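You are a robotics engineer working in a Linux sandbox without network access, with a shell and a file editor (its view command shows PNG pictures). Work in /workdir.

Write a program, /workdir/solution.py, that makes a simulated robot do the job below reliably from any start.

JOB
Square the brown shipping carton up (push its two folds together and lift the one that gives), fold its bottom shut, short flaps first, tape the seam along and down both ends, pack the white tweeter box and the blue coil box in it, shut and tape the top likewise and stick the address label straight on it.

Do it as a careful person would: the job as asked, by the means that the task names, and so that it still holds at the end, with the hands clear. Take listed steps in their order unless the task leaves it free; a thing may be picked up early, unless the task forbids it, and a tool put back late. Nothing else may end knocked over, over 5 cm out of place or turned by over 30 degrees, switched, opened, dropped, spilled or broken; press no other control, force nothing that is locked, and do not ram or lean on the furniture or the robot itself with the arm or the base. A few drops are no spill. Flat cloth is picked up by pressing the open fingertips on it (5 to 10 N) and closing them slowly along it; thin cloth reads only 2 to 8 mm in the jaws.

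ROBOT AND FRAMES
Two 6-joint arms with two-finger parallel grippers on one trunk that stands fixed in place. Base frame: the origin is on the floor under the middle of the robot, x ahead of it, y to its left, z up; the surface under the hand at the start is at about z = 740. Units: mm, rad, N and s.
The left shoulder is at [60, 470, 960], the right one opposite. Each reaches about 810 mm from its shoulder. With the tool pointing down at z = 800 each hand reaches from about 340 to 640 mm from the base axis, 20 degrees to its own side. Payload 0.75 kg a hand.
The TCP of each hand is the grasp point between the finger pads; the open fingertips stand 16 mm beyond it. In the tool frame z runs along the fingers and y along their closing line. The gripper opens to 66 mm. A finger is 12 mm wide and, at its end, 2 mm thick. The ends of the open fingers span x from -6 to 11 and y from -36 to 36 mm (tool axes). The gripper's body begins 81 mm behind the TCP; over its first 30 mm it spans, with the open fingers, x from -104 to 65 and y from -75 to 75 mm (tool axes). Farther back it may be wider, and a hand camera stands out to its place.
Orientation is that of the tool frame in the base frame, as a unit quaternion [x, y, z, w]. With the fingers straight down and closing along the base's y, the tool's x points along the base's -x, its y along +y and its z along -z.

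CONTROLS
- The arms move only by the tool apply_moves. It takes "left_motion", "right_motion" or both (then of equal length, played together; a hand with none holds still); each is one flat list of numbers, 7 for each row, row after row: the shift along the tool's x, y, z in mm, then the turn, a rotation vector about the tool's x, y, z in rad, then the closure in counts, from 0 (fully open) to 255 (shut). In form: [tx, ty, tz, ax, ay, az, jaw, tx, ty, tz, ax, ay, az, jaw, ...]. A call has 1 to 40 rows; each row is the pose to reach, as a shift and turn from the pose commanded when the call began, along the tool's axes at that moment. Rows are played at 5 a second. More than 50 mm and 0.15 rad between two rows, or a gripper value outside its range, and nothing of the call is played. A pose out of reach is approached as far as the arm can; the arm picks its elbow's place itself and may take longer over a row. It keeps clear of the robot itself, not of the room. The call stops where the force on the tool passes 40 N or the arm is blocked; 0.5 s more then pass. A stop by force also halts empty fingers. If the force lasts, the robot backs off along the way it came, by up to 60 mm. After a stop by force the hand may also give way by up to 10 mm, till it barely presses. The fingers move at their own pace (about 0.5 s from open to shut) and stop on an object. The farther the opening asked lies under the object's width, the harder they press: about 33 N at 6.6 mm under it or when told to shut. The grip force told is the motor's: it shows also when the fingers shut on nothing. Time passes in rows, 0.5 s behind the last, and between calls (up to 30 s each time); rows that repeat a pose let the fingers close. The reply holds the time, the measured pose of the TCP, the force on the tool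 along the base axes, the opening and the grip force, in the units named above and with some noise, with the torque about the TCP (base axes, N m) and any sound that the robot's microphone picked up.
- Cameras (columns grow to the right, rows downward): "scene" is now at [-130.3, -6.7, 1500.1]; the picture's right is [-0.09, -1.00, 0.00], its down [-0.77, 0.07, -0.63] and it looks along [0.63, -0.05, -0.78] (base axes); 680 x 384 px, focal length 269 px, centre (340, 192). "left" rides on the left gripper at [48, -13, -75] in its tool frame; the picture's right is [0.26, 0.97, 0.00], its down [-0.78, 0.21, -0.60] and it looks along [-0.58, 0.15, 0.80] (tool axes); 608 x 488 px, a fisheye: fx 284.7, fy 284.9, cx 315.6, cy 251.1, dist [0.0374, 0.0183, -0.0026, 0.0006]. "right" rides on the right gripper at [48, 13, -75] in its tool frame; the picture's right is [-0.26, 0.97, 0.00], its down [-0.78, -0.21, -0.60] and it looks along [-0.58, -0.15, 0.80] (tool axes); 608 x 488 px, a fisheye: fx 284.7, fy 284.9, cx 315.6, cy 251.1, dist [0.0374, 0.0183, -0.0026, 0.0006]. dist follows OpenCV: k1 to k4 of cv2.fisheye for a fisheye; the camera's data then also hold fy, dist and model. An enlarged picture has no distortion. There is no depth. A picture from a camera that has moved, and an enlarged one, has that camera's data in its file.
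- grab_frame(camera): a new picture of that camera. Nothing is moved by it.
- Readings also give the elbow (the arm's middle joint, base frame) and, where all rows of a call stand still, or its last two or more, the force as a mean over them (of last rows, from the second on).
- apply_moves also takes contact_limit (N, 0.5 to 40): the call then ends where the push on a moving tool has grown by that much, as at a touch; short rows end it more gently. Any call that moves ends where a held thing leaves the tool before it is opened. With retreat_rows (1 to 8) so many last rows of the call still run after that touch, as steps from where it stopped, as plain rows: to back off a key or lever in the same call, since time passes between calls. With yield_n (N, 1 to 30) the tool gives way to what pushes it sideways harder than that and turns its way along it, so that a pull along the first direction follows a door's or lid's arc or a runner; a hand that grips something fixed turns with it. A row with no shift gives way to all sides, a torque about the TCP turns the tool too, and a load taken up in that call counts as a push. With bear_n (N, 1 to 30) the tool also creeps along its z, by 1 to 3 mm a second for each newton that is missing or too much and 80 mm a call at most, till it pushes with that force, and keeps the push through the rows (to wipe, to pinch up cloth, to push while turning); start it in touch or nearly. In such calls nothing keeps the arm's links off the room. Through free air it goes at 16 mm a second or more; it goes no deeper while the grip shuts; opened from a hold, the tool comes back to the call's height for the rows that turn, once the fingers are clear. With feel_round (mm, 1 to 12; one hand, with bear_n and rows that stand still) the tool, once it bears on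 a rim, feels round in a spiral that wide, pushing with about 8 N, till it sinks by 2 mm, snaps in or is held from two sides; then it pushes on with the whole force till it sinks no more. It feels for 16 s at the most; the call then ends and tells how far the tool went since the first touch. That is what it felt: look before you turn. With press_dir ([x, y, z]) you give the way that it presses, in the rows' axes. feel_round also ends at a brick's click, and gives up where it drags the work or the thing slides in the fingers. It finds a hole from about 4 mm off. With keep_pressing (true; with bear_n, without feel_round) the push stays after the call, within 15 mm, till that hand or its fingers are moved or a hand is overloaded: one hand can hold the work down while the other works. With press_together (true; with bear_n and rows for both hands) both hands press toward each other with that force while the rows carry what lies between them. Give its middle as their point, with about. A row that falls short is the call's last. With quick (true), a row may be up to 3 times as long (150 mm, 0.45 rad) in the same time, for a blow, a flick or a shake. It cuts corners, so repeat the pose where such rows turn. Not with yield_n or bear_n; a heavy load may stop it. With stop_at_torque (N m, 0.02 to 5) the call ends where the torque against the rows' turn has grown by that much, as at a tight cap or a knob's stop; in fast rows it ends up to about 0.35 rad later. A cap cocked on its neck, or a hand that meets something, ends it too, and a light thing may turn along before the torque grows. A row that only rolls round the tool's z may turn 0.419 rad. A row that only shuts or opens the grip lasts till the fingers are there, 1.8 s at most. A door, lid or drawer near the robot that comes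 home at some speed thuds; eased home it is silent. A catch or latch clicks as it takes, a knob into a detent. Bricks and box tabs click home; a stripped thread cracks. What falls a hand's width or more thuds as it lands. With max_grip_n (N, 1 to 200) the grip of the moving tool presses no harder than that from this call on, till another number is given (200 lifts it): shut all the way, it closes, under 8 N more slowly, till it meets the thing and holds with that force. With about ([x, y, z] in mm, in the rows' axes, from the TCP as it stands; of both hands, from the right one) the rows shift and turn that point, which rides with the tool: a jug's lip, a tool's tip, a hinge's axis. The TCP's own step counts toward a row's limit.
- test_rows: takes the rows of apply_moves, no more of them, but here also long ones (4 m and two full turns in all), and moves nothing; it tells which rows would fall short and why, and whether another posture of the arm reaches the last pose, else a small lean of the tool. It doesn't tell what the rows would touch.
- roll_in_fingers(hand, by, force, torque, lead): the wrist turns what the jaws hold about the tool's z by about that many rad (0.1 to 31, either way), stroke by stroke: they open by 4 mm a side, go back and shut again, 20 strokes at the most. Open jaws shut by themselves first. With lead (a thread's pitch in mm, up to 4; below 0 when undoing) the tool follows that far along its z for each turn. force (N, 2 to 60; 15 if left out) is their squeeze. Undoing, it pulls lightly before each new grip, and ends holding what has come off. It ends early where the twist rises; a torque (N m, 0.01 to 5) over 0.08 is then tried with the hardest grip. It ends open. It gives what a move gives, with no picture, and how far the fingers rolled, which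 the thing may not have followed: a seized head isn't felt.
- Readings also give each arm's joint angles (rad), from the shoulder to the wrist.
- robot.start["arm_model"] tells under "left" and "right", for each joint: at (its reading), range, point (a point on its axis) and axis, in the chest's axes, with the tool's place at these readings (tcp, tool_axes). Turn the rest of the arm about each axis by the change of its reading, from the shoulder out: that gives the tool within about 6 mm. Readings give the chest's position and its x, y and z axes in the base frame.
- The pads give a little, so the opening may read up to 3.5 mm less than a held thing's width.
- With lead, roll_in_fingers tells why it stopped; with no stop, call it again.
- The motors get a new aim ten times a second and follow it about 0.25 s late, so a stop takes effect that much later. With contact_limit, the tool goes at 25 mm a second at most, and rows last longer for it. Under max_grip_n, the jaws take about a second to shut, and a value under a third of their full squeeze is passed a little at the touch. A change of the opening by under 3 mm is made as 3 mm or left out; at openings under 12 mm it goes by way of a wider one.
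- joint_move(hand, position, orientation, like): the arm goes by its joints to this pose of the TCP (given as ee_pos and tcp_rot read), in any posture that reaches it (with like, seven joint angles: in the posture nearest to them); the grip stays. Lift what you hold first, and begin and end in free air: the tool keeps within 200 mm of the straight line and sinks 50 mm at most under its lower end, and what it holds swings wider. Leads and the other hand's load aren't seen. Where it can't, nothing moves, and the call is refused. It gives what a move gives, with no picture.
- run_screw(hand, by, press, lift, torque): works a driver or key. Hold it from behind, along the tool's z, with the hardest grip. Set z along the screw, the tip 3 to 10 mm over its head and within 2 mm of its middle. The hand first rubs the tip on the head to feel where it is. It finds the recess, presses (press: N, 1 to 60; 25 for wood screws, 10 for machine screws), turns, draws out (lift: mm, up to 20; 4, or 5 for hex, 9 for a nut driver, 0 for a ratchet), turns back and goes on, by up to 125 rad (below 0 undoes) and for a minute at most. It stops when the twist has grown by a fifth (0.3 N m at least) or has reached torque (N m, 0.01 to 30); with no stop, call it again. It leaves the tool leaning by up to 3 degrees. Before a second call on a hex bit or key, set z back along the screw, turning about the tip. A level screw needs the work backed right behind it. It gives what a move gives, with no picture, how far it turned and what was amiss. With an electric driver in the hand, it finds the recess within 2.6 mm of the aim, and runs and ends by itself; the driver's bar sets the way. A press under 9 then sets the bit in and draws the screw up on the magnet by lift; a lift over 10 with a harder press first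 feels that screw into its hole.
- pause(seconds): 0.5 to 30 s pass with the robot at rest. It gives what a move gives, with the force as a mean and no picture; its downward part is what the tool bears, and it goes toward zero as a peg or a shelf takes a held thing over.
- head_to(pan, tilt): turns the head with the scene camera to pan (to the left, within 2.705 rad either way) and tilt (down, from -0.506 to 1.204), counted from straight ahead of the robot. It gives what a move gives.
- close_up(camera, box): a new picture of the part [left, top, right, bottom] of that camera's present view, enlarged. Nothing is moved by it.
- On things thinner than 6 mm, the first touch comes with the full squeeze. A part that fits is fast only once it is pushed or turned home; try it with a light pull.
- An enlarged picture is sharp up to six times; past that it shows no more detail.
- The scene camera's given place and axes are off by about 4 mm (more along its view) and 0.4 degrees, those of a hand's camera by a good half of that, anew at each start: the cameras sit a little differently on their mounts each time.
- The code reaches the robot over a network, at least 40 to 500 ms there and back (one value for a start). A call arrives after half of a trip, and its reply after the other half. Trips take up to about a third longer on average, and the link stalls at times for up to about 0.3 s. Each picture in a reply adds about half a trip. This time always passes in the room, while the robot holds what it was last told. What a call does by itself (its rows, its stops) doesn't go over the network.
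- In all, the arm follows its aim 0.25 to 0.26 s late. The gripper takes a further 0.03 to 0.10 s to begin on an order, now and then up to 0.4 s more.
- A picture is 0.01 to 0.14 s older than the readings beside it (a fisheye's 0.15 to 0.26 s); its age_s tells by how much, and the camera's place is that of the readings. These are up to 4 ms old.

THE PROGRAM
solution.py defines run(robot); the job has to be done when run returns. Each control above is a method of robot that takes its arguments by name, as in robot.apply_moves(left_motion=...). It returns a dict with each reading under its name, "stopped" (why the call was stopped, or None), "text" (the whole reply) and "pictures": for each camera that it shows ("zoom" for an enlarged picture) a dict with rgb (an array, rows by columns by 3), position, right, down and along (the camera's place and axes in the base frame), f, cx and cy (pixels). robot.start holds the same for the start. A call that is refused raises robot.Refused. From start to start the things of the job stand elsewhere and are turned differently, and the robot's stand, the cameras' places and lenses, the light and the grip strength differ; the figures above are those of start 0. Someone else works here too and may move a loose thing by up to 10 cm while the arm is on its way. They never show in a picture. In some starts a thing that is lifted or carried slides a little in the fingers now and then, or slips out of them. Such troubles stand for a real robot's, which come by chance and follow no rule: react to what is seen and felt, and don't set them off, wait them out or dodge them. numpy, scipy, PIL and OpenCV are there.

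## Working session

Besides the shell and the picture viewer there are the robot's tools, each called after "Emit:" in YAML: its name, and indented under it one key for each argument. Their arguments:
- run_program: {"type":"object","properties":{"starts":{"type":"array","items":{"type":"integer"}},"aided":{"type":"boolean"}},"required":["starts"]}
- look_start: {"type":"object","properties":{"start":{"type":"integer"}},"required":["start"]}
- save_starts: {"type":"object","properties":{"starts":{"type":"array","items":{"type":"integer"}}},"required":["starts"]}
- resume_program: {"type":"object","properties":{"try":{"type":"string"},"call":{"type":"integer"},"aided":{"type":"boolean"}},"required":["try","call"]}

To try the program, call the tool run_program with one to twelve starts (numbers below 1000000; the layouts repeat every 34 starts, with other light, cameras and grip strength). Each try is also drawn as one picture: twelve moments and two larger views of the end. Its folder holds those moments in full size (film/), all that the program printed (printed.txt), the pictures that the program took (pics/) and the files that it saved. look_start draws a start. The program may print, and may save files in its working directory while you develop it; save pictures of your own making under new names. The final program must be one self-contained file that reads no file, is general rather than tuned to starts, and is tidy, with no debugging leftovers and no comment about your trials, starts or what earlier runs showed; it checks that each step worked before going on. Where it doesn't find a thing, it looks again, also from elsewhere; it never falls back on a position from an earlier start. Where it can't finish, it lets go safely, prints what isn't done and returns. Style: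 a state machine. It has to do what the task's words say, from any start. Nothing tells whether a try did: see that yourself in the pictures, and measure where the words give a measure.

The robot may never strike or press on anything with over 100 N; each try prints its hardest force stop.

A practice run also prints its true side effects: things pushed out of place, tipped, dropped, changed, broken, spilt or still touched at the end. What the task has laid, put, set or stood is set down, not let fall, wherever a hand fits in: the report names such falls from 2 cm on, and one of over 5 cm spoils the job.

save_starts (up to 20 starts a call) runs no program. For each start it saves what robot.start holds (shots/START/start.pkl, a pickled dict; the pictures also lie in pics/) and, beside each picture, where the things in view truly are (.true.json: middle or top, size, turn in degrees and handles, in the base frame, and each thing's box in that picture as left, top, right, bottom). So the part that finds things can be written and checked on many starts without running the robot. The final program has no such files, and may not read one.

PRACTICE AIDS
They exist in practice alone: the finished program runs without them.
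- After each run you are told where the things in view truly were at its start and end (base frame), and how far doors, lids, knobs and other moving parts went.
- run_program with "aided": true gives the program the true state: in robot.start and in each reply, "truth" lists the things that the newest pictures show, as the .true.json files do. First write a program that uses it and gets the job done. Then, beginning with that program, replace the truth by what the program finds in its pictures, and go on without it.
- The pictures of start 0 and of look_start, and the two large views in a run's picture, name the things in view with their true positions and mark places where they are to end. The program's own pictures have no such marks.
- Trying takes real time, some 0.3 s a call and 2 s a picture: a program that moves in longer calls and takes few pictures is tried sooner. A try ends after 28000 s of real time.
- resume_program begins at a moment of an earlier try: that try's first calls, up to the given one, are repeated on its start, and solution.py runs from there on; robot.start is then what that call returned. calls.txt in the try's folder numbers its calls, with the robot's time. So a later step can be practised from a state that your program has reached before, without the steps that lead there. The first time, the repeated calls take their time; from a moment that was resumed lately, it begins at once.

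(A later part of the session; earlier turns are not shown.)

```bash
cd /workdir && cat src/f_plans.py src/g_planner.py
```

```text
# ---------------------------------------------------------------- plans
# A plan gives each hand its poses, the first of them in free air. A carton's u points to the right.

def part(plan, first, last=None):
    return {hand: poses[first:last] for hand, poses in plan.items()}


def offset(plan, shifts):
    return {hand: [shifted(pose, shifts.get(hand, 0)) for pose in poses] for hand, poses in plan.items()}


def drawn_back(pose):
    return shifted(pose, Z * 20 - pose.axes[:, 2] * 40)


def rim_plan(start, goal, tilt, roll):
    """The left hand takes the tray by its left rim and slides it to the goal."""
    side = 90 * round((90 - start[2]) / 90)

    def grip(values, up, gap):
        out = heading(values[2] + side) * (TRAY[side % 180 // 90] / 2 - 4)
        return put(at(values, TABLE + up) + out, tool(values[2] + side + 180, tilt, roll), gap)

    return {LEFT: [grip(start, 90, 17), grip(start, 25, 17), grip(start, 12, 17), grip(goal, 12, 0), grip(goal, 90, 17)]}


def drag_plan(hand, start, goal, point, toward, tilt, roll):
    """Shut fingertips press on a point of the flat carton and slide it; they go on a little for what they trail."""
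    path = [Frame(start + (goal - start) * share)(*point) for share in np.linspace(0, 1, 7)]
    path.append(path[-1] + (path[-1] - path[-2]) * 9 / max(norm(path[-1] - path[-2]), 2))
    stations = [(path[0], 90), (path[0], 22), *((place, 12) for place in path), (path[-1], 90)]
    return {hand: [put(place + Z * up, tool(toward, tilt, roll), 0) for place, up in stations]}


def opened(flat, shear):
    """The values of the lying tube that the flat carton opens into."""
    return vec(*Frame(flat)(-75)[:2], flat[2], shear)


def fold_pad(frame, along, up):
    """The open right hand, with the edge of its outer pad at this point of the lying carton's midline."""
    return put(frame(along, 0, up), turn(frame.v, 14) @ tool(frame.yaw + 90), OPEN, vec(0, -33, 16))


def on_arc(frame, shear, push, up=0.0):
    """The pad at the rising fold, pushing toward the other one."""
    return fold_pad(frame, LENGTH / 2 + 2 + WIDTH * cos(shear) - push, 3 + WIDTH * sin(shear) + up)


def square_plan(lying, swing, tilt):
    """The left fingertips come down behind the left fold, and the right pad beside the right one, to raise it."""
    frame, shear = Frame(lying), lying[3]
    axes, slide = flush(frame.yaw + swing, tilt, frame.u), np.clip(frame.yaw + 63, -20, 20) / 2
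    return {LEFT: [put(frame(-LENGTH / 2 - back, slide, up), axes, 0) for back, up in ((25, 90), (9, 9), (7, 0), (7, 0))],
            RIGHT: [on_arc(frame, shear, -8, 87), on_arc(frame, shear, -8, 6), on_arc(frame, 60, 5), on_arc(frame, 132, 3)]}


def raise_plan(lying, goal, on_flaps, swing, tilt):
    """The right hand takes the lying tube by its upper long flap, turns that end up, and stands it at the goal."""
    start, end = Frame(lying), Frame(goal)

    def pinch(across, up, gap):
        return put(start(WIDTH * cos(lying[3]) / 2, across, WIDTH + 3 + up), tool(start.yaw + 90, tilt, -90) @ turn(Y, swing), gap)

    def hang(up, lean):
        return put(end(0, WIDTH / 2, wall_middle(on_flaps) - TABLE + 88 + up), tool(end.yaw + 90, lean, -90) @ turn(Y, swing), 0)

    held = pinch(-92, 22, 0)
    lifted = shifted(held, Z * (hang(75, 0).place[2] - held.place[2]) * 0.75)
    return {RIGHT: [pinch(-135, 70, OPEN), pinch(-143, 0, OPEN), pinch(-88, 0, OPEN), held,
                    between(lifted, hang(75, -8), 0.3), hang(75, -8), hang(40, -5), hang(0, -5), hang(90, 0)]}


def short_flap_plan(carton, on_flaps, tilt):
    """Each hand's inner finger folds a short flap in; then the fingers close over flap and wall to crease it."""
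    frame, hinge = Frame(carton), wall_middle(on_flaps) - TABLE + SHORT_HINGE
    stations = [(-25, 120, OPEN), (-16, 56, OPEN)]
    stations += [(54 * sin(a) - 2 * cos(a), 54 * cos(a) + 2 * sin(a), OPEN) for a in (*range(0, 121, 15), 130)]
    stations += [(26, -36, 30), (16, -36, 20), (42, -30, OPEN), (50, 10, OPEN), (45, 110, OPEN)]
    plan = {}
    for hand, side, lean in ((LEFT, -1, tilt), (RIGHT, 1, 12)):
        axes = turn(frame.u, 12) @ tool(frame.yaw + 90 + 90 * side, lean, 90 * side)
        inner = -np.sign(axes[:, 1] @ frame.u) * side
        plan[hand] = [put(frame(side * (LENGTH / 2 - inward), 15, hinge + up), axes, gap, TIP + Y * inner * gap / 2)
                      for inward, up, gap in stations]
    return plan


def hold_pose(carton, on_flaps, up, along=-78.0, across=0.0, gap=48):
    """The left hand over the long flaps."""
    frame = Frame(carton)
    return put(frame(along, across, wall_middle(on_flaps) - TABLE + LONG_HINGE + up), tool(frame.yaw, 40, 180), gap)


def long_flap_plan(carton, on_flaps):
    """The left hand folds the near long flap and the right hand the far one, opposite each other."""
    frame, hinge = Frame(carton), wall_middle(on_flaps) - TABLE + LONG_HINGE
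    stations = [(106, 115), (106, 58), (84, 58), (62, 56), (42, 50), (28, 34), (22, 15), (24, 0)]
    return {LEFT: [hold_pose(carton, on_flaps, up, -48, -across, 0) for across, up in stations],
            RIGHT: [put(frame(-62, across, hinge + up), tool(frame.yaw + 180, 30, 180), 0) for across, up in stations]}


def carry_plan(start, goal, up, lean, swing, roll):
    """Both hands' shut tips squeeze the standing carton and slide it from start to goal. The tools lean off their
    walls, and swing by so much at most toward an easy azimuth."""
    side = 90 * round((-72 - (start[2] + goal[2]) / 2) / 90)
    stations = [(start, 195, 24), (start, up, 14)]
    stations += [(start + (goal - start) * gone, up, 0) for gone in np.linspace(0, 1, 7)]
    stations += [(goal, up, 16), (goal, 195, 24)]
    plan = {LEFT: [], RIGHT: []}
    for values, height, gap in stations:
        for hand, inward, easy in ((LEFT, values[2] + side, -75), (RIGHT, values[2] + side + 180, 120)):
            point = at(values, TABLE + height) - heading(inward) * ((WIDTH if side % 180 else LENGTH) / 2 + CARD + gap)
            swung = np.clip(wrap(easy - inward), -swing, swing)
            axes = flush(inward + swung, np.degrees(np.arcsin(sin(lean) / cos(swung))), heading(inward))
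            plan[hand].append(put(point, axes @ turn(Z, roll), 0))
    return plan


def tip_plan(carton, lying, lean, first, roll):
    """Both hands squeeze the short walls near the robot, and lay the carton over on its far wall. The tools turn
    along about its length, from the angle `first`."""
    start, end = Frame(carton), Frame(lying)
    top = wall_middle(True) - TABLE

    def pair(angle, gap, up):
        share = angle / 90
        foot = start(0, WIDTH / 2 + 1) * (1 - share) + end(0, -top) * share
        frame = Frame([*foot[:2], start.yaw + (end.yaw - start.yaw) * share])
        across, height = -137 * cos(angle) + (top + 6) * sin(angle), 137 * sin(angle) + (top + 6) * cos(angle)
        return {hand: put(frame(side * (LENGTH / 2 + CARD + gap), across, height + up),
                          turn(frame.u, first - min(angle, 60)) @ tool(frame.yaw + 90 + 90 * side, lean, roll), 0)
                for hand, side in ((LEFT, -1), (RIGHT, 1))}

    poses = [pair(0, 24, 70), pair(0, 14, 0), pair(0, 0, 0), *(pair(a, 0, 9) for a in (5, 15, 30, 45, 60, 75)),
             pair(90, 0, -3), pair(90, 16, -3), pair(90, 24, 60)]
    return {hand: [both[hand] for both in poses] for hand in HANDS}


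def gun_plan(values):
    """The right hand takes the gun by its handle and raises it, drawing its roller along the table, till it hangs in line."""
    frame, draw = Frame(values), np.clip(norm((values - SHOULDER[RIGHT])[:2]) - 290, 30, 120)
    arc = [Pose(frame(245 - 245 * cos(rise) + (26 - draw) * sin(rise), 0, 245 * sin(rise) + 26 * cos(rise)), tool(frame.yaw, tilt), 0)
           for rise, tilt in ((0, 0), (15, 0), (30, 5), (40, 20), (48, 43), (62, 28))]
    return {RIGHT: [shifted(arc[0], Z * 90, OPEN), shifted(arc[0], 0, OPEN), *arc[1:], shifted(arc[-1], Z * 40),
                    Pose(vec(430, -560, 1130), tool(frame.yaw, 10), 0)]}


def roller_plan(carton, on_flaps, held, stations):
    """The right hand with the gun; each station: the roller's place along the seam and over the top, the gun's lean."""
    frame, poses = Frame(carton), []
    for along, up, lean in stations:
        x = -Z * cos(lean) - frame.u * sin(lean)
        axes = np.stack([x, np.cross(frame.v, x), frame.v], 1) @ held.axes.T
        poses.append(put(frame(along, 0, wall_middle(on_flaps) - TABLE + LONG_HINGE + 1.5 + up), axes, 0, held.place))
    return {RIGHT: poses}


def pack_plan(name, values, carton, floor, tilt, side):
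    """The right hand takes a box across its width, and sets it down in the middle of the carton."""
    frame, grip = Frame(carton), BOXES[name][2] - 20
    take, leave = tool(values[2] + side, tilt), tool(frame.yaw + 90, tilt)
    over = wall_middle(False) + LONG_HINGE + FLAP + grip + 32
    away = at(values, TABLE) - frame.middle
    beside = frame.middle + unit(away) * min(norm(away), 220)
    return {RIGHT: [*(put(at(values, TRAY_FLOOR + grip + up), take, gap) for up, gap in ((75, OPEN), (0, OPEN), (60, 0))),
                    put(at(beside, over), take, 0),
                    *(put(at(frame(0, 20), z), leave, 0) for z in (over, floor + grip + 20, floor + grip - 3))]}


def peel_plan(values, swing, roll, tilt):
    """The left hand pinches the label's free end and lifts it off the feeder."""
    frame = Frame(values)
    stations = [(-20, 90, 30), (-24, 12, 30), (0, 0, 30), (0, 0, 0), (-5, 20, 0), (-10, 60, 0), (-30, 140, 0)]
    return {LEFT: [put(frame(along - 43, 0, FEEDER_TOP - TABLE + up), tool(frame.yaw + swing, tilt, roll), gap)
                   for along, up, gap in stations]}


def pinched(swing, roll):
    """The label's middle and axes in the tool's axes, as that pinch takes it."""
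    axes = turn(Y, -swing * roll / 90) @ np.stack([Z, X, Y], 1)
    return Pose(TIP + axes[:, 0] * 43, axes)


def label_spot(carton):
    return vec(*Frame(carton)(0, -22)[:2], carton[2])


def lay_plan(spot, held, roll):
    """The left hand lays the label down straight, from its far end on, lets go and draws back."""
    frame, top = Frame(spot), wall_middle(False) - TABLE + LONG_HINGE + 2
    axes = tool(frame.yaw, 49, roll) @ turn(Y, np.degrees(np.arctan(held.axes[2, 1] / held.axes[0, 1])))
    stations = [(-15, 100, 0), (-15, 75, 0), (-27, 50, 0), (-37, 30, 0), (-41, 15, 0), (-43, 7, 0),
                (-43, 9, 10), (-52, 10, 10), (-65, 12, 10), (-80, 25, 10), (-90, 70, 10)]
    pinched = TIP + X * (held.place - held.axes[:, 0] * 43)[0]
    return {LEFT: [put(frame(along, 0, top + up), axes, gap, pinched) for along, up, gap in stations]}


def view_pose(carton, on_flaps):
    """The right hand's camera looks along the carton's top, and at its right end."""
    frame = Frame(carton)
    return put(frame(215, 0, wall_middle(on_flaps) - TABLE + LONG_HINGE + 75), tool(frame.yaw + 180, 5), OPEN)


def dab_pose(spot, along, up):
    """The half open right fingertips over the label."""
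    frame = Frame(spot)
    return put(frame(along, 0, wall_middle(False) - TABLE + LONG_HINGE + 2 + up), tool(frame.yaw + 180, 25, 180), 46)


# ---------------------------------------------------------------- choosing spots and postures

IN_LINE = Pose(vec(4, -37, 242), np.stack([Z, Y, -X], 1))     # the roller and the gun's axes, in the tool's axes
ROLLER_WAY = [(80, 60, 35), (-20, 45, 25), (-20, 30, 22), (-20, -3, 22), (124, -3, 22), (132, 25, 45), (145, 0, 80),
              (138, -13, 80), (105, -13, 80), (105, -32, 80), (105, 25, 80), (150, 35, 70), (235, 10, 35)]


def grid(*ranges):
    return [vec(*values) for values in itertools.product(*ranges)]


def nearest(spots, values):
    return sorted(spots, key=lambda spot: apart(spot, values))


FLAP_PINCHES = [(0, 50), (12, 50), (24, 50), (33, 45)]
PRESS_POINTS = grid((-155, -80, 0, 80, 155), (-95, 0, 95))
FLAT_SPOTS = grid(range(350, 480, 20), range(-400, -230, 30), [0])
WORK_SPOTS = nearest(grid(range(312, 400, 12), range(-220, -130, 10), (-85, -92, -99)), vec(345, -185, -92))
LABEL_SPOTS = nearest(grid(range(330, 380, 15), (-160, -180, -200), (-100, -90, -80, -70)), WORK_SPOTS[0])
TURNING_SPOTS = grid((335, 360, 385), (-190, -220, -250), [0])


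def body(carton):
    """The standing carton as one solid."""
    return placed(carton, TABLE, [((0, 0, 90), block(LENGTH + 2 * CARD, WIDTH + 2 * CARD, 180), None)])


class Planner:
    """Chooses where the work is done and how the hands are held. Ratings count degrees, or steps of 2 mm."""

    def __init__(self, scene):
        self.scene = scene

    def spare(self, plan, *but):
        """The least room along a plan: for the joints, and between the hands and all but the named things."""
        points = np.vstack([hull(pose) for poses in plan.values() for pose in filled(poses)])
        return min(ease(plan), clearance(points, self.scene.obstacles(*but)) / 2)

    def free(self, solids, *but):
        """The room between these solids and the robot, or all but the named things."""
        others, points = self.scene.obstacles(*but), skeleton(solids)
        return min(clearance(points, [*others, ROBOT_BODY]), clearance(skeleton(others), solids)) / 2

    def suit(self, planner, options, *but):
        """The plan in which each hand has the option that suits it; with its rating."""
        plans = [planner(*option) for option in options]
        rated = {hand: best((plan[hand] for plan in plans), lambda poses: self.spare({hand: poses}, *but)) for hand in plans[0]}
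        return min(rating for rating, _ in rated.values()), {hand: poses for hand, (_, poses) in rated.items()}

    def sliding(self, start, goal):
        options = itertools.product((15, 22), (90, -90))
        return self.suit(functools.partial(rim_plan, start, goal), options, PARTS_TRAY, *BOXES)

    def dragging(self, start, goal):
        """The right hand slides the flat carton; to turn it, both hands press on it as far apart as they can."""
        def pressing(hand, points):
            options = itertools.product(points, (-60, -85) if hand == LEFT else (80,), (35, 43), (90, -90))
            plans = (drag_plan(hand, start, goal, *option) for option in options)
            return best(plans, lambda plan: self.spare(plan, CARTON), 5)

        if abs(goal[2] - start[2]) < 5:
            return pressing(RIGHT, [vec(0, 0)])
        frames = [Frame(start + (goal - start) * share) for share in (0, 0.33, 0.66, 1)]
        points = [point for point in PRESS_POINTS if min(frame(*point)[0] for frame in frames) > max(self.scene.front + 15, 255)]
        near = min(points, key=lambda point: max(norm(frame(*point) - SHOULDER[LEFT]) for frame in frames), default=vec(0, 0))
        left = pressing(LEFT, [near])
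        if left[0] < 0:
            return left
        right = pressing(RIGHT, sorted((point for point in points if 170 < norm(point - near) < 320), key=lambda point: -norm(point - near)))
        return min(left[0], right[0]), {**left[1], **(right[1] or {})}

    def squaring(self, lying):
        return self.suit(functools.partial(square_plan, lying), itertools.product((0, 20, 35), (41, 35)), CARTON)

    def raising(self, lying, goal, on_flaps):
        return self.suit(functools.partial(raise_plan, lying, goal, on_flaps), FLAP_PINCHES, CARTON)

    def short_flaps(self, carton, on_flaps):
        return self.suit(functools.partial(short_flap_plan, carton, on_flaps), [(28,), (35,)], CARTON)

    def long_flaps(self, carton, on_flaps):
        return self.suit(functools.partial(long_flap_plan, carton, on_flaps), [()], CARTON)

    def carrying(self, start, goal, on_flaps):
        options = itertools.product((33, 44), (0, 30), (0, 180))
        return self.suit(functools.partial(carry_plan, start, goal, 120 if on_flaps else 85), options, CARTON)

    def tipping(self, carton, lying):
        options = itertools.product((33, 38), (45, 30, 15, 5), (90, -90))
        return self.suit(functools.partial(tip_plan, carton, lying), options, CARTON)

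    def arming(self, values):
        return self.suit(functools.partial(gun_plan, values), [()], TAPE_GUN)

    def packing(self, name, values, carton, floor):
        options = itertools.product((20, 15), (90, -90))
        return self.suit(functools.partial(pack_plan, name, values, carton, floor), options, CARTON, PARTS_TRAY, *BOXES)

    def peeling(self, values, swing, roll):
        return self.suit(functools.partial(peel_plan, values, swing, roll), [(55,), (47,), (40,)], FEEDER)

    def stands(self, carton):
        """The room for the standing carton; it may overhang the table a little."""
        return min(self.free(body(carton), CARTON), (carton[0] - self.scene.front - 35) / 2)

    def tray_room(self, start, goal):
        def ratings():
            extent = skeleton(tray(goal))
            yield min(self.scene.left + 45 - extent[:, 1].max(), extent[:, 0].min() - self.scene.front + 45) / 2
            for share in (1, 0.66, 0.33):
                yield self.free(tray(start + (goal - start) * share), PARTS_TRAY, *BOXES) * 2
            yield self.sliding(start, goal)[0]

        return least(ratings())

    def tray_away(self, start):
        """The spot farthest to the left that the tray can be slid to."""
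        far = 15 - skeleton(tray(start))[:, 1].min()
        spots = [start + vec(x, y, 0) for y in np.arange(far, 20, -12) for x in (0, -20)]
        rating, spot = best(spots, lambda goal: self.tray_room(start, goal), 6)
        return spot if rating > 0 else start

    def pinch_room(self, lying):
        return best(FLAP_PINCHES, lambda pinch: ease(part(raise_plan(lying, lying, True, *pinch), 0, 4)))[0]

    def flat_room(self, flat):
        """The room to square the flat carton at this spot, and to take it up from there. The left arm is a firm stop
        only along its reach."""
        def ratings():
            yield 31 - abs(flat[2] - azimuth(Frame(flat)(-FLAT_LENGTH / 2) - SHOULDER[LEFT]))
            yield (flat[0] - self.scene.front - 70) / 2
            yield self.free(flat_carton(flat), CARTON)
            yield self.free(lying_carton(opened(flat, 134)), CARTON)
            yield self.pinch_room(opened(flat, 90))
            yield self.squaring(opened(flat, 0))[0]

        return least(ratings())

    def flat_spot(self, flat):
        spots = grid(range(330, 480, 20), range(-420, -260, 20), (-88, -80, -72, -64, flat[2]))
        return choose(nearest(spots, flat), self.flat_room, 'square the carton')

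    def work_room(self, carton, on_flaps):
        """The room to fold and tape the carton at this spot."""
        def ratings():
            yield 30 - abs(carton[2] + 90)
            yield self.stands(carton)
            yield self.long_flaps(carton, on_flaps)[0]
            yield self.short_flaps(carton, on_flaps)[0]
            for pivot in (turn(Y, -2), turn(Y, 8)):
                yield ease(roller_plan(carton, on_flaps, Pose(pivot @ IN_LINE.place, pivot @ IN_LINE.axes), ROLLER_WAY))

        return least(ratings())

    def standing_spot(self, lying, on_flaps):
        """Where the lying carton is stood: at the next work's spot, or as near to that as the hand carries it."""
        wanted = vec(max(345, self.scene.front + 60), -290, -90)
        if on_flaps:
            wanted = choose(WORK_SPOTS, lambda spot: self.work_room(spot, True), 'fold and tape the carton')
        spots = [wanted] + nearest(grid(range(325, 400, 20), range(-290, -170, 20), [-90]), wanted)
        return choose(spots, lambda spot: least((self.stands(spot), self.raising(lying, spot, on_flaps)[0])), 'stand the carton up', 3)

    def stroke(self, start, goal, spots, model, planner):
        """Where the carton's next move ends: at the goal, else turned as far as can be, at a spot to go on from."""
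        def ratings(begin, end):
            yield (end[0] - self.scene.front - 35) / 2
            for share in (1, 0.75, 0.5, 0.25):
                yield self.free(model(begin + (end - begin) * share), CARTON) * 2 + leeway
            yield planner(begin, end)[0]

        def rating(end):
            rated = least(ratings(start, end))
            if rated < 0 or end is goal:
                return rated + 2 * (rated > 0)
            onward = goal if abs(goal[2] - end[2]) < 1 else end + Z * np.clip(goal[2] - end[2], -30, 30)
            return min(rated, max(least(ratings(end - Z * way * 3, onward)), 0.1))

        turning, leeway = abs(goal[2] - start[2]), max(0, 6 - self.free(model(start), CARTON) * 2)
        way = np.sign(goal[2] - start[2])
        ends = [at(spot, start[2] + way * angle) for angle in (*np.arange(min(turning, 100), 0, -10), 0) for spot in nearest(spots, goal)]
        return choose([goal] * int(turning < 95) + [end for end in ends if apart(end, start) > 20], rating, 'move the carton', 3)

    def lying_spot(self, carton):
        """Where the carton is laid over, to be taken up by its other end; with that spot's rating."""
        def ratings(lying):
            yield (lying[0] - self.scene.front - 105) / 2
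            yield self.free(lying_carton(lying, True), CARTON)
            yield self.pinch_room(lying)
            yield self.tipping(carton, lying)[0]

        spots = nearest(grid(range(340, 460, 20), range(-240, -150, 20), (-90, -100)), carton + X * 60)
        return best((np.r_[spot, 90] for spot in spots[:25]), lambda spot: least(ratings(spot)), 4)

    def labelling(self, carton, pinches):
        """The pinch with room to lay the label on the carton, even if it turns a little in the fingers; with its rating."""
        return best(pinches, lambda pinch: least(ease(lay_plan(label_spot(carton), pinched(pinch[0] + slip, pinch[1]), pinch[1]))
                                                 for slip in (-4, 4)) + 3, 4)

    def pinches(self, feeder):
        """The straightest ways, as swing and roll, to take the label."""
        pinches = itertools.product((0, -10, 10, -20, -30), (90, -90))
        return list(itertools.islice((pinch for pinch in pinches if self.peeling(feeder, *pinch)[0] > 3), 3))

    def tray_near(self, start, carton):
        """The nearest spot for the tray at which the right hand can take the boxes that are left."""
        def ratings(goal):
            for name in set(BOXES) & set(self.scene.things):
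                rating, plan = self.packing(name, self.scene.things[name].values + goal - start, carton, TABLE)
                yield min(rating, clearance(np.vstack([hull(pose) for pose in filled(plan[RIGHT][:4])]), body(carton)) / 2)
            if goal is not start:
                yield self.tray_room(start, goal)

        spots = nearest([start + vec(x, y, 0) for y in range(-240, 100, 15) for x in (0, -20, -40)], start)
        return choose([start, *spots], lambda goal: least(ratings(goal)) + 3 * (goal is start), 'take the boxes', 5)
```

```bash
cd /workdir && cat src/e_scene.py; cat src/z_dev.py
```

```text
# ---------------------------------------------------------------- the scene

CARTON, PARTS_TRAY, TAPE_GUN, FEEDER, STUCK_LABEL = 'carton', 'tray', 'tape gun', 'label feeder', 'label'
WORKPLACE = vec(440, -280, TABLE)
TABLE_TOP = Solid(WORKPLACE - Z * 50, np.eye(3), block(1000, 1400, 100), None)
ROBOT_BODY = Solid(PLATFORM - vec(300, 0, 30), np.eye(3), block(600, 1200, 60), None)
PARK = {LEFT: Pose(vec(240, 230, 1040), tool(-50), OPEN), RIGHT: Pose(vec(300, -740, 1060), tool(0), OPEN)}
OVERHEAD = {LEFT: Pose(vec(310, -40, 1020), tool(-60, 50, 180), OPEN), RIGHT: Pose(vec(380, -400, 1060), tool(20, 45, 180), OPEN)}
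# Place, azimuth, tilt and roll of varied postures in which the hand cameras see the table.
POSTURES = {LEFT: [(250, 70, 940, -80, 40, 0), (360, 40, 950, -120, 40, 0), (290, 60, 920, -40, 40, 180),
                   (340, -30, 920, 10, 20, 180), (310, -30, 920, 0, 40, 0), (270, -120, 930, -90, 50, 180),
                   (420, -140, 920, -80, 50, 180)],
            RIGHT: [(270, -600, 920, 120, 30, 0), (270, -590, 900, 40, 50, 0), (350, -580, 930, 40, 40, 180),
                    (400, -180, 950, 70, 50, 180), (340, -20, 950, -10, 0, 0), (370, -70, 920, -10, 50, 180),
                    (290, -180, 920, -20, 50, 180)]}


class Thing:
    """A model, its values as last seen or expected, and how far those beyond x, y and yaw may be off."""

    def __init__(self, model, values, spread=()):
        self.model, self.values, self.spread = model, vec(*values), vec(12, 12, 6, *spread)

    @property
    def solids(self):
        return self.model(self.values)

    @property
    def corners(self):
        return np.vstack([corners(solid) for solid in self.solids])

    @property
    def place(self):
        return at(self.values, TABLE)

    @property
    def yaw(self):
        return self.values[2]


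def taped(picture, line, across):
    """Whether tape covers both sides of a line on the carton: it is of a warmer colour than the card beside it."""
    def warmth(aside):
        return sample(picture, 'warm', project(picture, np.array(line) + across * aside))

    return all((warmth(side * 10) - np.minimum(warmth(-50), warmth(50)) > 0.22).mean() > 0.8 for side in (-1, 1))


def gripper(pose):
    """The gripper as solids."""
    parts = [((-6, 0, -130), block(68, 152, 116)), ((-78, 0, -112), block(76, 44, 46))]
    for side, pad in ((-1, -pose.gap / 2), (1, pose.gap / 2)):
        parts += [((0, pad + side * 8, -14), block(24, 16, 56)), ((0, pad + side * 17, -56), block(56, 26, 32))]
    return [Solid(pose.place + pose.axes @ vec(*offset), pose.axes, shape, None) for offset, shape in parts]


def raised(hand, pose, z, inward):
    """The pose lifted till its lowest point is at z, and drawn in: by so much, or as far as the arm's reach asks."""
    lift = max(z - hull(pose)[:, 2].min(), 0)
    w = wrist(hand, pose) + Z * lift
    if lift:
        inward = max(inward, norm(w[:2]) - np.sqrt(582 ** 2 - w[2] ** 2))
    return shifted(pose, Z * lift - unit(at(w, 0)) * inward)


def route(hand, start, goal, obstacles):
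    """Poses from start to goal: up as far as needed, across by the joints, and down."""
    best = (-np.inf, None)
    ends = [(pose.place, clearance(hull(pose), obstacles)) for pose in (start, goal)]
    for (out, back), z in itertools.product(((0, 0), (70, 0), (0, 70)), (0, 830, 870, 910, 950, 990, 1030, 1070)):
        a, b = raised(hand, start, z, out), raised(hand, goal._replace(gap=start.gap), z, back)
        qa, qb = inverse(hand, a), inverse(hand, b)
        n = int(np.abs((qb - qa) * vec(2.5, 2.5, 2, 1, 1, 1)).max() / 0.11) + 1
        path = [between(start, a, k / 4) for k in range(1, 4) if norm(a.place - start.place) > 1]
        path += [forward(hand, qa + (qb - qa) * k / n)._replace(gap=start.gap) for k in range(n + 1)]
        path += [between(b, goal, k / 4) for k in range(1, 5)]
        spare = min(min(clearance(hull(pose), obstacles) - min(28, *(c + 0.2 * norm(pose.place - p) for p, c in ends)),
                        room(hand, pose) * 5) for pose in path)
        best = max(best, (spare, path), key=lambda rated: rated[0])
        if spare > -3:
            break
    check(best[0] > -14, f'there is no free way for the {hand} hand')
    return best[1]


class Scene:
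    """The things on the table, the looks that find them, and the hands' ways between them."""

    def __init__(self, rig):
        self.rig, self.things = rig, {}
        self.front, self.left, self.back = 220.0, 180.0, 590.0
        self.free_hands = HANDS

    def solids(self, *but):
        return [solid for name, thing in self.things.items() if name not in but for solid in thing.solids]

    def obstacles(self, *but):
        """The things, and what stands behind the work."""
        return self.solids(*but) + [Solid(vec(self.back + 100, -340, 880), np.eye(3), block(200, 460, 280), None)]

    def travel(self, hand, goal, **options):
        """Takes a hand through free air to the goal; after a stop it goes on slowly."""
        arm, other = self.rig.arms[hand], self.rig.arms[HANDS[hand == LEFT]]
        for step in (40, 15, 15):
            arm.trim[:] = 0
            path = route(hand, arm.aim, goal, [TABLE_TOP, *self.obstacles(), *gripper(other.aim)])
            with contextlib.suppress(Stopped):
                self.rig.move({hand: path}, step, 0.13, **options)
                if norm(arm.lag) < 15:
                    arm.play += arm.shortfall()[0] * [[0.08], [0.2]]
                    return
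                self.rig.take_over(hand)
        raise Trouble(f'the {hand} hand is held up on its way')

    def park(self, *hands):
        for hand in hands:
            arm = self.rig.arms[hand]
            if norm(arm.aim.place - PARK[hand].place) > 1:
                self.travel(hand, PARK[hand]._replace(gap=arm.aim.gap))

    def in_front(self, thing):
        """What may hide the thing."""
        return ([ROBOT_BODY] + [solid for other in self.things.values() if other is not thing for solid in other.solids]
                + [solid for arm in self.rig.arms.values() for solid in gripper(arm.pose._replace(gap=arm.gap))])

    def match(self, thing, pictures, reach, turns):
        """The thing's best fit: at its last place, or where its colours show near there."""
        others, guesses = self.in_front(thing), [thing.values]
        if reach:
            guesses.append(search(pictures[0], thing.model, thing.values, reach, turns, others))
        fits = [fit(lambda values: (thing.model(values), pictures), guess, thing.spread, others) for guess in guesses]
        return max(fits, key=lambda found: found.count * found.share)

    def glance(self, name, *cameras, reach=110):
        """Looks at a thing with the hands where they are; tells whether it was seen."""
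        thing = self.things[name]
        found = self.match(thing, [self.rig.look(camera, thing.corners) for camera in cameras], reach, range(-30, 31, 6))
        seen = found.share > 0.55 and found.count >= 20
        if seen:
            thing.values = np.r_[found.values[:4], np.minimum(found.values[4:], 90)]      # no flap goes past level
        return seen

    def locate(self, name):
        """Finds a thing with empty hands: where it was, else with the hands out of the way, else anywhere."""
        if not self.glance(name, SCENE):
            self.park(*self.free_hands)
            self.seek(name, self.things[name], 88)
        return self.things[name]

    def tell(self, name, things):
        """Which of these is the way that a thing stands, near its last place; gives its number."""
        picture, self.things[name] = self.rig.look(SCENE), things[0]
        for thing in things:
            thing.values = search(picture, thing.model, thing.values, 200, range(-48, 49, 8), self.in_front(things[0]))
        picture, ratings = self.rig.look(SCENE, np.vstack([thing.corners for thing in things])), []
        for thing in things:
            self.things[name] = thing
            found = self.match(thing, [picture], 30, range(-8, 9, 4))
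            thing.values = found.values
            ratings.append(found.share ** 3 * found.count if found.share > 0.55 else 0)
        self.things[name] = things[np.argmax(ratings)]
        check(max(ratings), f'the {name} cannot be found')
        return np.argmax(ratings)

    def measure(self, hand, held, solids_at):
        """Where a held thing is from the pose that the hand aims at, as the scene camera and the right one see it."""
        aim, errors = self.rig.arms[hand].aim, self.rig.arms[RIGHT].errors

        def moved(values):
            return Pose(values[:3] + matrix(values[3:6]) @ held.place, matrix(values[3:6]) @ held.axes)

        def solids(values):
            return solids_at(aim.place + aim.axes @ moved(values).place, aim.axes @ moved(values).axes)

        def model(values):
            return solids(values), [far, corrected(near, errors + np.pad(values[6:], (0, 7)))]

        far, near = self.rig.look(SCENE, skeleton(solids(np.zeros(6)))), self.rig.look(RIGHT)
        found = fit(model, np.zeros(11), [8] * 3 + [0.12] * 3 + [0.006] * 5, self.in_front(None), (40, 25, 14, 8, 5, 4))
        check(found.share > 0.35 and found.count >= 20, f'the {hand} hand has lost what it held')
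        return moved(found.values)

    def reach_for(self, name, planner):
        """Takes the hands to the start of the plan for a thing, and follows the thing if it is moved meanwhile."""
        thing = self.locate(name)
        for _ in range(4):
            plan, before = planner(thing.values), thing.values
            for hand, poses in plan.items():
                self.travel(hand, poses[0], rest=4)
            if not self.glance(name, SCENE, *plan):
                self.park(*self.free_hands)
                self.locate(name)
            elif apart(thing.values, before) < 12:
                return offset(plan, dict.fromkeys(plan, at(thing.values - before, 0)))
        raise Trouble(f'the {name} does not stay in its place')

    def seek(self, name, thing, turns=180):
        """Looks for a thing all over the table: with the scene camera, then from above with the hand cameras."""
        self.things[name], last = thing, thing.values
        for camera in (SCENE, *self.free_hands):
            if camera != SCENE:
                self.travel(camera, OVERHEAD[camera])
            picture = self.rig.look(camera)
            if camera != SCENE:
                self.park(camera)
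            for middle, reach in ((last, 160), (WORKPLACE, 480)):
                thing.values = search(picture, thing.model, [*middle[:2], *last[2:]], reach, range(-turns, turns, 8),
                                      self.in_front(thing))
                if self.glance(name, SCENE, reach=25):
                    return
                thing.values = last
        raise Trouble(f'the {name} cannot be found')

    def survey(self):
        """Finds the job's things and the table's edges."""
        self.seek('blue', Thing(functools.partial(box, 'blue'), (WORKPLACE[0] - 80, 0, 0)))
        self.seek('white', Thing(functools.partial(box, 'white'), self.things['blue'].values))
        self.seek(PARTS_TRAY, Thing(tray, (self.things['blue'].values + self.things['white'].values) / 2))
        self.seek(CARTON, Thing(flat_carton, (*WORKPLACE[:2], 0)))
        self.face_carton()
        self.seek(TAPE_GUN, Thing(lying_gun, self.things[CARTON].place * vec(1, 1, 0) - Y * 320))
        self.seek(FEEDER, Thing(feeder, self.things[PARTS_TRAY].place * vec(1, 1, 0) + X * 150), 80)
        self.find_edges()

    def face_carton(self):
        """The flat carton's outline is the same either way round; the slots between its flaps tell the way."""
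        carton = self.things[CARTON]
        picture = self.rig.look(SCENE, carton.corners)
        grid = np.stack(np.meshgrid(np.arange(-60.0, 61), np.r_[-115:-65:4, 65:115:4], [12.0], indexing='ij'), -1)
        pixels = project(picture, carton.place + grid.reshape(-1, 3) @ turn(Z, carton.yaw).T)
        light = sample(picture, 'light', pixels).reshape(grid.shape[:2]).mean(1)
        if light[85:106].min() - light[70:].mean() < light[15:36].min() - light[:51].mean():
            carton.values[2] += 180
        carton.values[2] = wrap(carton.yaw + 90) - 90

    def find_edges(self):
        """How far the table's top shows toward the robot and to the left, and how far the things reach back."""
        half, cell = 130, 5
        plain = from_above(self.rig.look(SCENE), 'white', WORKPLACE, half, cell) > 0.5
        x, y = (WORKPLACE[:2] + np.arange(-half, half + 1)[:, None] * cell).T
        self.front = x[(x < 400) & (plain[:, (-760 < y) & (y < 60)].mean(1) < 0.15)].max(initial=200) + cell
        self.left = y[(y > 40) & (plain[(self.front < x) & (x < 620)].mean(0) < 0.15)].min(initial=200) - cell
        self.back = max(self.back, self.things[CARTON].corners[:, 0].max())

    def calibrate(self):
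        """Fits the things' places, the joints' offsets and the cameras' mounts to pictures from many postures."""
        things, pictures = list(self.things.values()), []
        for hand in HANDS:
            for posture in POSTURES[hand]:
                self.travel(hand, Pose(vec(*posture[:3]), tool(*posture[3:]), OPEN), rest=6)
                pictures.append(self.rig.look(hand))
            self.park(hand)
        pictures += [self.rig.look(SCENE, self.things[name].corners) for name in (CARTON, PARTS_TRAY, TAPE_GUN, FEEDER)]

        postures = sum(picture['camera'] in HANDS for picture in pictures)
        parts = np.cumsum([36, 3 * len(things)])

        def model(values):
            errors, places, play = np.split(values, parts)
            errors = dict(zip((*HANDS, SCENE), errors.reshape(3, 12)))
            play = np.pad(play.reshape(-1, 5), ((0, len(pictures) - postures), (0, 7)))
            return ([solid for thing, own in zip(things, places.reshape(-1, 3)) for solid in thing.model(own)],
                    [corrected(picture, errors[picture['camera']] + own) for picture, own in zip(pictures, play)])

        arm = np.r_[np.radians([0.7, 0.7, 0.7, 2, 1.5, 2.5]), [2.5] * 3, [0.0045] * 3]
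        head = np.r_[[1e-6] * 6, [4] * 3, [0.005] * 3]
        found = fit(model, np.r_[np.zeros(36), np.ravel([thing.values for thing in things]), np.zeros(5 * postures)],
                    np.r_[arm, arm, head, [12, 12, 3] * len(things), [0.002] * 5 * postures], (), (30, 20, 12, 8, 5, 4))
        check(found.share > 0.6, 'the pictures do not agree')
        for hand, errors in zip(HANDS, found.values[:24].reshape(2, 12)):
            self.rig.arms[hand].recalibrate(errors)
        self.rig.head_errors = found.values[24:36]
        for thing, values in zip(things, found.values[36:parts[1]].reshape(-1, 3)):
            thing.values = values


# ---------------------------------------------------------------- development layer
import pickle, time, io, types, os
np.set_printoptions(precision=0, suppress=True, linewidth=200)
TRUTH = {}
DEV = dict(resume=None, stop=None, verbose=(), tries=1, state=None, patch=None)
G = globals()
def slim(p): return {**p, 'maps': {}}
def F(v): return ','.join('%.0f' % x for x in np.ravel(v))
LOG = []
def log(*a):
    line = ' '.join(str(x) for x in a); LOG.append(line)
    open('log.txt', 'a').write(line + '\n')
_call = Rig.call
def _counted(self, control, **kw):
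    r = _call(self, control, **kw)
    self.calls = getattr(self, 'calls', 0) + 1
    self.last = {k: v for k, v in r.items() if k.endswith('force') or k == 'clock'}
    if r.get('truth'):
        for t in r['truth']: TRUTH[t['name'].replace('brown shipping carton', 'C').strip()] = t
    return r
Rig.call = _counted
class _P(pickle.Pickler):
    def persistent_id(s, o):
        if o is s.robot: return 'ROBOT'
        if isinstance(o, (type, types.FunctionType)) and G.get(getattr(o, '__name__', '')) is o: return o.__name__
class _U(pickle.Unpickler):
    def persistent_load(s, k): return s.robot if k == 'ROBOT' else G[k]
def save(job, name):
    if job.rig.view: job.rig.view = slim(job.rig.view)
    with open(name, 'wb') as f: p = _P(f); p.robot = job.rig.robot; p.dump(job)
def load(robot, name):
    with open(name, 'rb') as f: u = _U(f); u.robot = robot; return u.load()
def truth_line():
    T = TRUTH; s = ' '.join('%s%s=%.0f' % (k.split()[1][0], k.split()[2][0], t['now']) for k, t in sorted(T.items()) if 'now' in t and k[0] == 'C' and abs(t['now']) > 1.5)
    if 'C' in T: s += ' C %s y%.0f t%.0f' % (F(T['C']['centre']), T['C']['yaw'], T['C']['tilt'])
    if 'C inside' in T: s += ' I %s' % F(T['C inside']['top'])
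    return s
_move = Rig.move
def peek(rig):
    TRUTH.clear(); c = JOB[0].things[CARTON]; rig.look(SCENE, c.corners + Z * 20); log('     T', rig.calls, truth_line())
JOB = []
def _logged_move(self, plan, *a, **k):
    n = len(next(iter(plan.values())))
    if JOB[0].entering in DEV.get('trace', ()) and n > 1 and not a and type(self.robot).__name__ != 'Mock':
        for i in range(n): _logged_move(self, part(plan, i, i + 1), **k); peek(self)
        return
    try: _move(self, plan, *a, **k)
    except Trouble as e: log('  !', self.calls, str(e)[:110]); raise
    finally:
        if not getattr(self, 'quiet', 0):
            log('  m', self.calls, *['%s %s lag %s g%.0f F%s' % (h[0], F(self.arms[h].pose.place + self.arms[h].pose.axes @ TIP), F(self.arms[h].lag), self.arms[h].gap, F(self.last.get(h + '_ft_force', 0))) for h in plan])
Rig.move = _logged_move
_advance = Rig.advance
def _logged_advance(self, hand, *a, **k):
    self.quiet = 1
    try: r = _advance(self, hand, *a, **k)
    finally: self.quiet = 0
    log('  adv', self.calls, r, *['%s %s lag %s F%s' % (h[0], F(self.arms[h].pose.place + self.arms[h].pose.axes @ TIP), F(self.arms[h].lag), F(self.last.get(h + '_ft_force', 0))) for h in (hand, k.get('against')) if h])
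    return r
Rig.advance = _logged_advance
_match = Scene.match
def _logged_match(self, thing, pictures, *a):
    f = _match(self, thing, pictures, *a); name = [k for k, t in self.things.items() if t is thing]
    log('  see', self.rig.calls, name[0][:6] if name else '', F(f.values), '%.2f/%d' % (f.share, f.count), truth_line() if name == [CARTON] else ''); TRUTH.clear()
    save_fit(self, thing, pictures, f)
    return f
def save_fit(self, thing, pictures, f):
    with open('fit%d.pkl' % self.rig.calls, 'wb') as o:
        p = _P(o); p.robot = self.rig.robot; p.dump((thing, [{**slim(q), 'rgb': cv2.imencode('.png', q['rgb'])[1]} for q in pictures], self.in_front(thing), f))
Scene.match = _logged_match
_measure = Scene.measure
def _logged_measure(self, hand, held, solids_at):
    G['fit'] = (lambda *a, **k: FITS.append((a, _fit(*a, **k))) or FITS[-1][1])
    try: held = _measure(self, hand, held, solids_at); return held
    finally:
        G['fit'] = _fit; aim, h = self.rig.arms[hand].aim, held; A = aim.axes @ h.axes; r = aim.place + aim.axes @ h.place; (a, f) = FITS.pop()
        s = '  %s %d %.2f/%d in %s at %s lean %.0f side %.0f' % (solids_at.__name__, self.rig.calls, f.share, f.count, F(h.place), F(r), np.degrees(np.arccos(-A[2, 0])), np.degrees(np.arcsin(A[2, 2 if hand == RIGHT else 1])))
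        g = TRUTH.get('red tape gun') if hand == RIGHT else None
        if g: s += ' err %s' % F(r + A @ vec(-141.5, 50.5, 0) - g['centre'])
        if hand == LEFT: g = TRUTH.get('address label', {}); s += ' az %.1f T %s %s %s' % (wrap(azimuth(A[:, 1]), 180), g.get('centre'), g.get('yaw'), g.get('tilt'))
        log(s); solids, pics = a[0](f.values)
        with open('held%d.pkl' % self.rig.calls, 'wb') as o:
            p = _P(o); p.robot = self.rig.robot; p.dump((solids, [{**slim(q), 'rgb': cv2.imencode('.png', q['rgb'])[1]} for q in pics], a[3], f))
_fit, FITS = fit, []
Scene.measure = _logged_measure
class Halt(BaseException): pass
def _wrap(name):
    f = getattr(Job, name)
    @functools.wraps(f)
    def state(self):
        self.entered = getattr(self, 'entered', 0) + 1
        key = '%s%s' % (name, '' if self.on_flaps else '2'); n = self.rig.calls = getattr(self.rig, 'calls', 0)
        self.entering = name; save(self, 'm%d.pkl' % n)
        log('STATE', key, n, 't=%.0f' % getattr(self.rig, 'last', {}).get('clock', 0)); print(key, n, end=' | ')
        if DEV['stop'] and key in DEV['stop'] and self.entered > self.first: raise Halt
        return f(self)
    setattr(Job, name, state)
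def states():
    import re
    return [k for k in 'survey make_room lay_out push_open take_fold raise_fold find_carton overbend stand_up fold_short fold_long hold_flaps take_gun tape check_tape lay_over pack take_label lay_label press_label tidy_up'.split() + DEV.get('more', []) if hasattr(Job, k)]
def mock_up(robot):
    V, edges = pickle.load(open('/workdir/scratch/layouts.pkl', 'rb'))[robot.number]
    M = {CARTON: flat_carton, PARTS_TRAY: tray, 'white': functools.partial(box, 'white'), 'blue': functools.partial(box, 'blue'), TAPE_GUN: lying_gun, FEEDER: feeder}
    def survey(self): self.things.update({k: Thing(m, V[k]) for k, m in M.items()}); self.front, self.left, self.back = edges
    def soft(ok, what):
        if not ok and any(w in what for w in ('no room', 'reach', 'cannot follow', 'free way', 'come to its')): raise Trouble(what)
    Scene.survey = survey; Scene.calibrate = lambda s: None; Scene.glance = lambda s, *a, **k: True; G['check'] = soft
    def adv(self, hand, way, distance, *a, **k):
        d = 22 if k.get('against') else min(14, distance) if distance < 60 else 40
        self.shift(hand, way * d); return d
    Rig.advance = adv; Scene.measure = lambda s, hand, held, m: held; G['save'] = lambda *a: None
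    for k, v in DEV.get('mock', {}).items(): setattr(Job, k, v)
_wrapped = []
def run(robot):
    G['TRIES'] = DEV['tries']
    open('log.txt', 'w')
    if not _wrapped: _wrapped.extend(_wrap(k) for k in states())
    if (type(robot).__name__ == 'Mock'): mock_up(robot)
    if DEV['resume'] and not (type(robot).__name__ == 'Mock'):
        job = load(robot, '/workdir/runs/' + DEV['resume'] + '.pkl'); job.entered -= 1
        for arm in job.arms.values():
            arm.read(robot.start)
            if not hasattr(arm, 'play'): arm.play, arm.trim = vec((0.12, 1.1, 0.38, 0.1, 0.2, 0.18), (0, -0.5, -0.1, 0, -0.1, 0)), np.zeros((2, 6))
        if not hasattr(job, 'done'): job.done = set()
        state = getattr(job, DEV['state'] or job.entering)
    else: job = Job(robot); state = job.survey
    JOB[:] = [job]
    job.first = getattr(job, 'entered', 0) + 1
    if DEV['patch']: DEV['patch'](job)
    try: job.run(state)
    except Halt: pass
    print('calls', job.rig.calls)
```

```bash
cd /workdir && for s in 11 6 25 1; do echo == $s; awk '/STATE make_room/{c++} c>=1' runs/106_start$s/log.txt | sed -n '1,26p' | cut -c1-130 | grep -v ' see .* \(white\|blue\)'; done
```

```text
== 11
STATE make_room 60 t=0
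  see 61 tray 381,-88,-168 1.00/65 
  see 64 tray 382,-88,-168 1.00/65 
  m 65 l 372,-20,828 lag 4,3,-2 g17 F-9,14,2
  see 67 tray 382,-88,-168 0.98/83 
  m 68 l 371,-20,765 lag 3,3,-0 g17 F3,-5,5
  m 69 l 369,-20,763 lag 2,3,-2 g17 F-12,16,4
  m 70 l 369,-24,768 lag 1,-0,3 g17 F4,-5,-6
  m 71 l 368,-24,766 lag 0,-0,1 g17 F-11,18,3
  m 72 l 368,-25,754 lag 0,-1,2 g17 F-6,9,4
  adv 74 4 l 369,-24,751 lag 1,-1,3 F-1,1,5
  m 75 l 369,-24,750 lag 1,-0,-2 g17 F7,-9,-3
  m 76 l 369,-23,750 lag 1,0,-2 g4 F1,-1,-0
  ! 77 stopped in row 6 (left hand): the held thing left the tool; the commanded pose is now the measured one
  m 77 l 371,21,752 lag 0,0,0 g0 F-4,4,-0
  m 78 l 373,21,753 lag 3,0,1 g12 F-5,6,-4
  m 79 l 374,30,818 lag 5,-1,7 g12 F12,-15,-7
STATE make_room 79 t=187
  see 80 tray 381,-66,-168 0.94/45 
  see 83 tray 381,-66,-168 1.00/60 
  m 84 l 372,-2,836 lag 5,-1,6 g17 F-11,16,0
  see 86 tray 381,-66,-168 0.96/81 
== 6
STATE make_room 60 t=0
  see 61 tray 403,10,-274 0.97/60 
  see 64 tray 403,10,-274 0.97/61 
  m 65 l 410,98,834 lag 0,-3,4 g17 F-9,6,3
  see 67 tray 405,10,-275 0.78/83 
  m 68 l 411,100,767 lag -1,-1,2 g17 F-0,-1,5
  m 69 l 411,101,765 lag -1,-0,-0 g17 F-3,4,6
  m 70 l 411,102,751 lag -1,1,-1 g17 F-3,3,4
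  adv 74 8 l 414,100,746 lag 2,-1,2 F4,-1,6
  m 75 l 411,101,745 lag -1,0,-3 g17 F5,-4,-6
  m 76 l 410,101,746 lag -2,-0,-3 g6 F8,-8,-1
  ! 77 stopped in row 14 (left hand): the held thing left the tool; the commanded pose is now the measured one
  m 77 l 412,202,748 lag 0,0,0 g1 F-5,3,-1
  m 78 l 412,201,746 lag -0,-1,-2 g13 F-8,5,5
  m 79 l 411,212,797 lag -3,-0,-10 g13 F-0,-1,-10
STATE make_room 79 t=180
  see 80 tray 403,91,-275 0.78/38 
  see 83 tray 404,91,-275 0.83/50 
  m 84 l 410,182,822 lag -2,0,-8 g17 F-1,1,-9
  see 86 tray 405,91,-275 0.70/65 
  m 87 l 411,181,757 lag -1,-0,-8 g17 F3,-2,5
  m 88 l 410,183,756 lag -3,1,-9 g17 F13,-8,-7
== 25
STATE make_room 60 t=0
  see 61 tray 309,-106,-90 0.99/70 
  see 64 tray 309,-106,-90 0.99/71 
  m 65 l 310,-17,834 lag 1,-2,4 g18 F-8,14,1
  see 67 tray 308,-106,-90 1.00/116 
  m 68 l 308,-17,768 lag -0,-2,3 g18 F3,-4,4
  m 69 l 307,-16,765 lag -1,-1,-0 g18 F-10,17,4
  m 70 l 307,-15,751 lag -1,-0,-1 g18 F-4,7,4
  adv 75 10 l 307,-16,744 lag -1,-1,2 F-4,7,7
  m 76 l 307,-15,744 lag -1,-0,-3 g18 F1,-2,-6
  m 77 l 307,-15,745 lag -1,0,-1 g6 F-0,1,1
  ! 78 stopped in row 10 (left hand): the held thing left the tool; the commanded pose is now the measured one
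  m 78 l 306,58,748 lag 0,0,0 g0 F-1,0,0
  m 79 l 306,60,745 lag 0,2,-3 g12 F-8,12,4
  m 80 l 303,70,797 lag -3,1,-9 g12 F6,-11,-7
STATE make_room 80 t=186
  see 81 tray 307,-61,-91 0.96/52 
  see 84 tray 307,-61,-91 0.97/66 
  m 85 l 307,32,819 lag -0,1,-11 g17 F-8,12,1
  see 87 tray 306,-61,-91 1.00/112 
  m 88 l 306,33,757 lag -1,2,-8 g17 F2,-2,5
  m 89 l 306,33,756 lag -1,2,-9 g17 F8,-14,-4
== 1
STATE make_room 60 t=0
  see 61 tray 328,-42,-255 0.97/74 
  see 64 tray 328,-42,-255 0.97/74 
  m 65 l 306,44,835 lag 2,-1,5 g17 F-5,10,2
  see 67 tray 328,-42,-255 0.98/101 
  m 68 l 304,43,769 lag -0,-3,4 g17 F2,-2,5
  m 69 l 303,45,766 lag -1,-1,1 g17 F1,-3,5
  m 70 l 303,45,752 lag -1,-1,0 g17 F1,-2,6
  adv 76 12 l 302,47,743 lag -2,1,3 F-7,12,10
  m 77 l 302,47,743 lag -2,1,-2 g17 F2,-5,-5
  m 78 l 302,46,744 lag -2,1,-1 g6 F4,-6,-0
  m 79 l 300,191,744 lag -4,-6,1 g6 F8,-13,-1
  m 80 l 301,194,744 lag -3,-3,1 g17 F4,-5,-8
  m 81 l 302,194,822 lag -2,-3,1 g17 F-1,0,-10
  m 82 l 240,234,1025 lag 0,4,1 g17 F2,-1,-8
  see 83 tray 321,103,-256 0.78/49 
STATE lay_out 85 t=0
  see 86 carton 453,-301,16 0.84/186  C 382,-320,742 y16 t0 I 394,-363,818
  see 87 carton 453,-301,16 0.87/193  C 382,-320,742 y16 t0 I 394,-363,818
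  m 88 r 454,-302,830 lag 1,-1,-0 g0 F2,-1,4
  see 90 carton 454,-300,17 0.89/218 bw=178 lw=2 C 382,-320,742 y16 t0 I 394,-363,818
  m 91 r 453,-302,763 lag -1,-2,1 g0 F-11,-1,6
```

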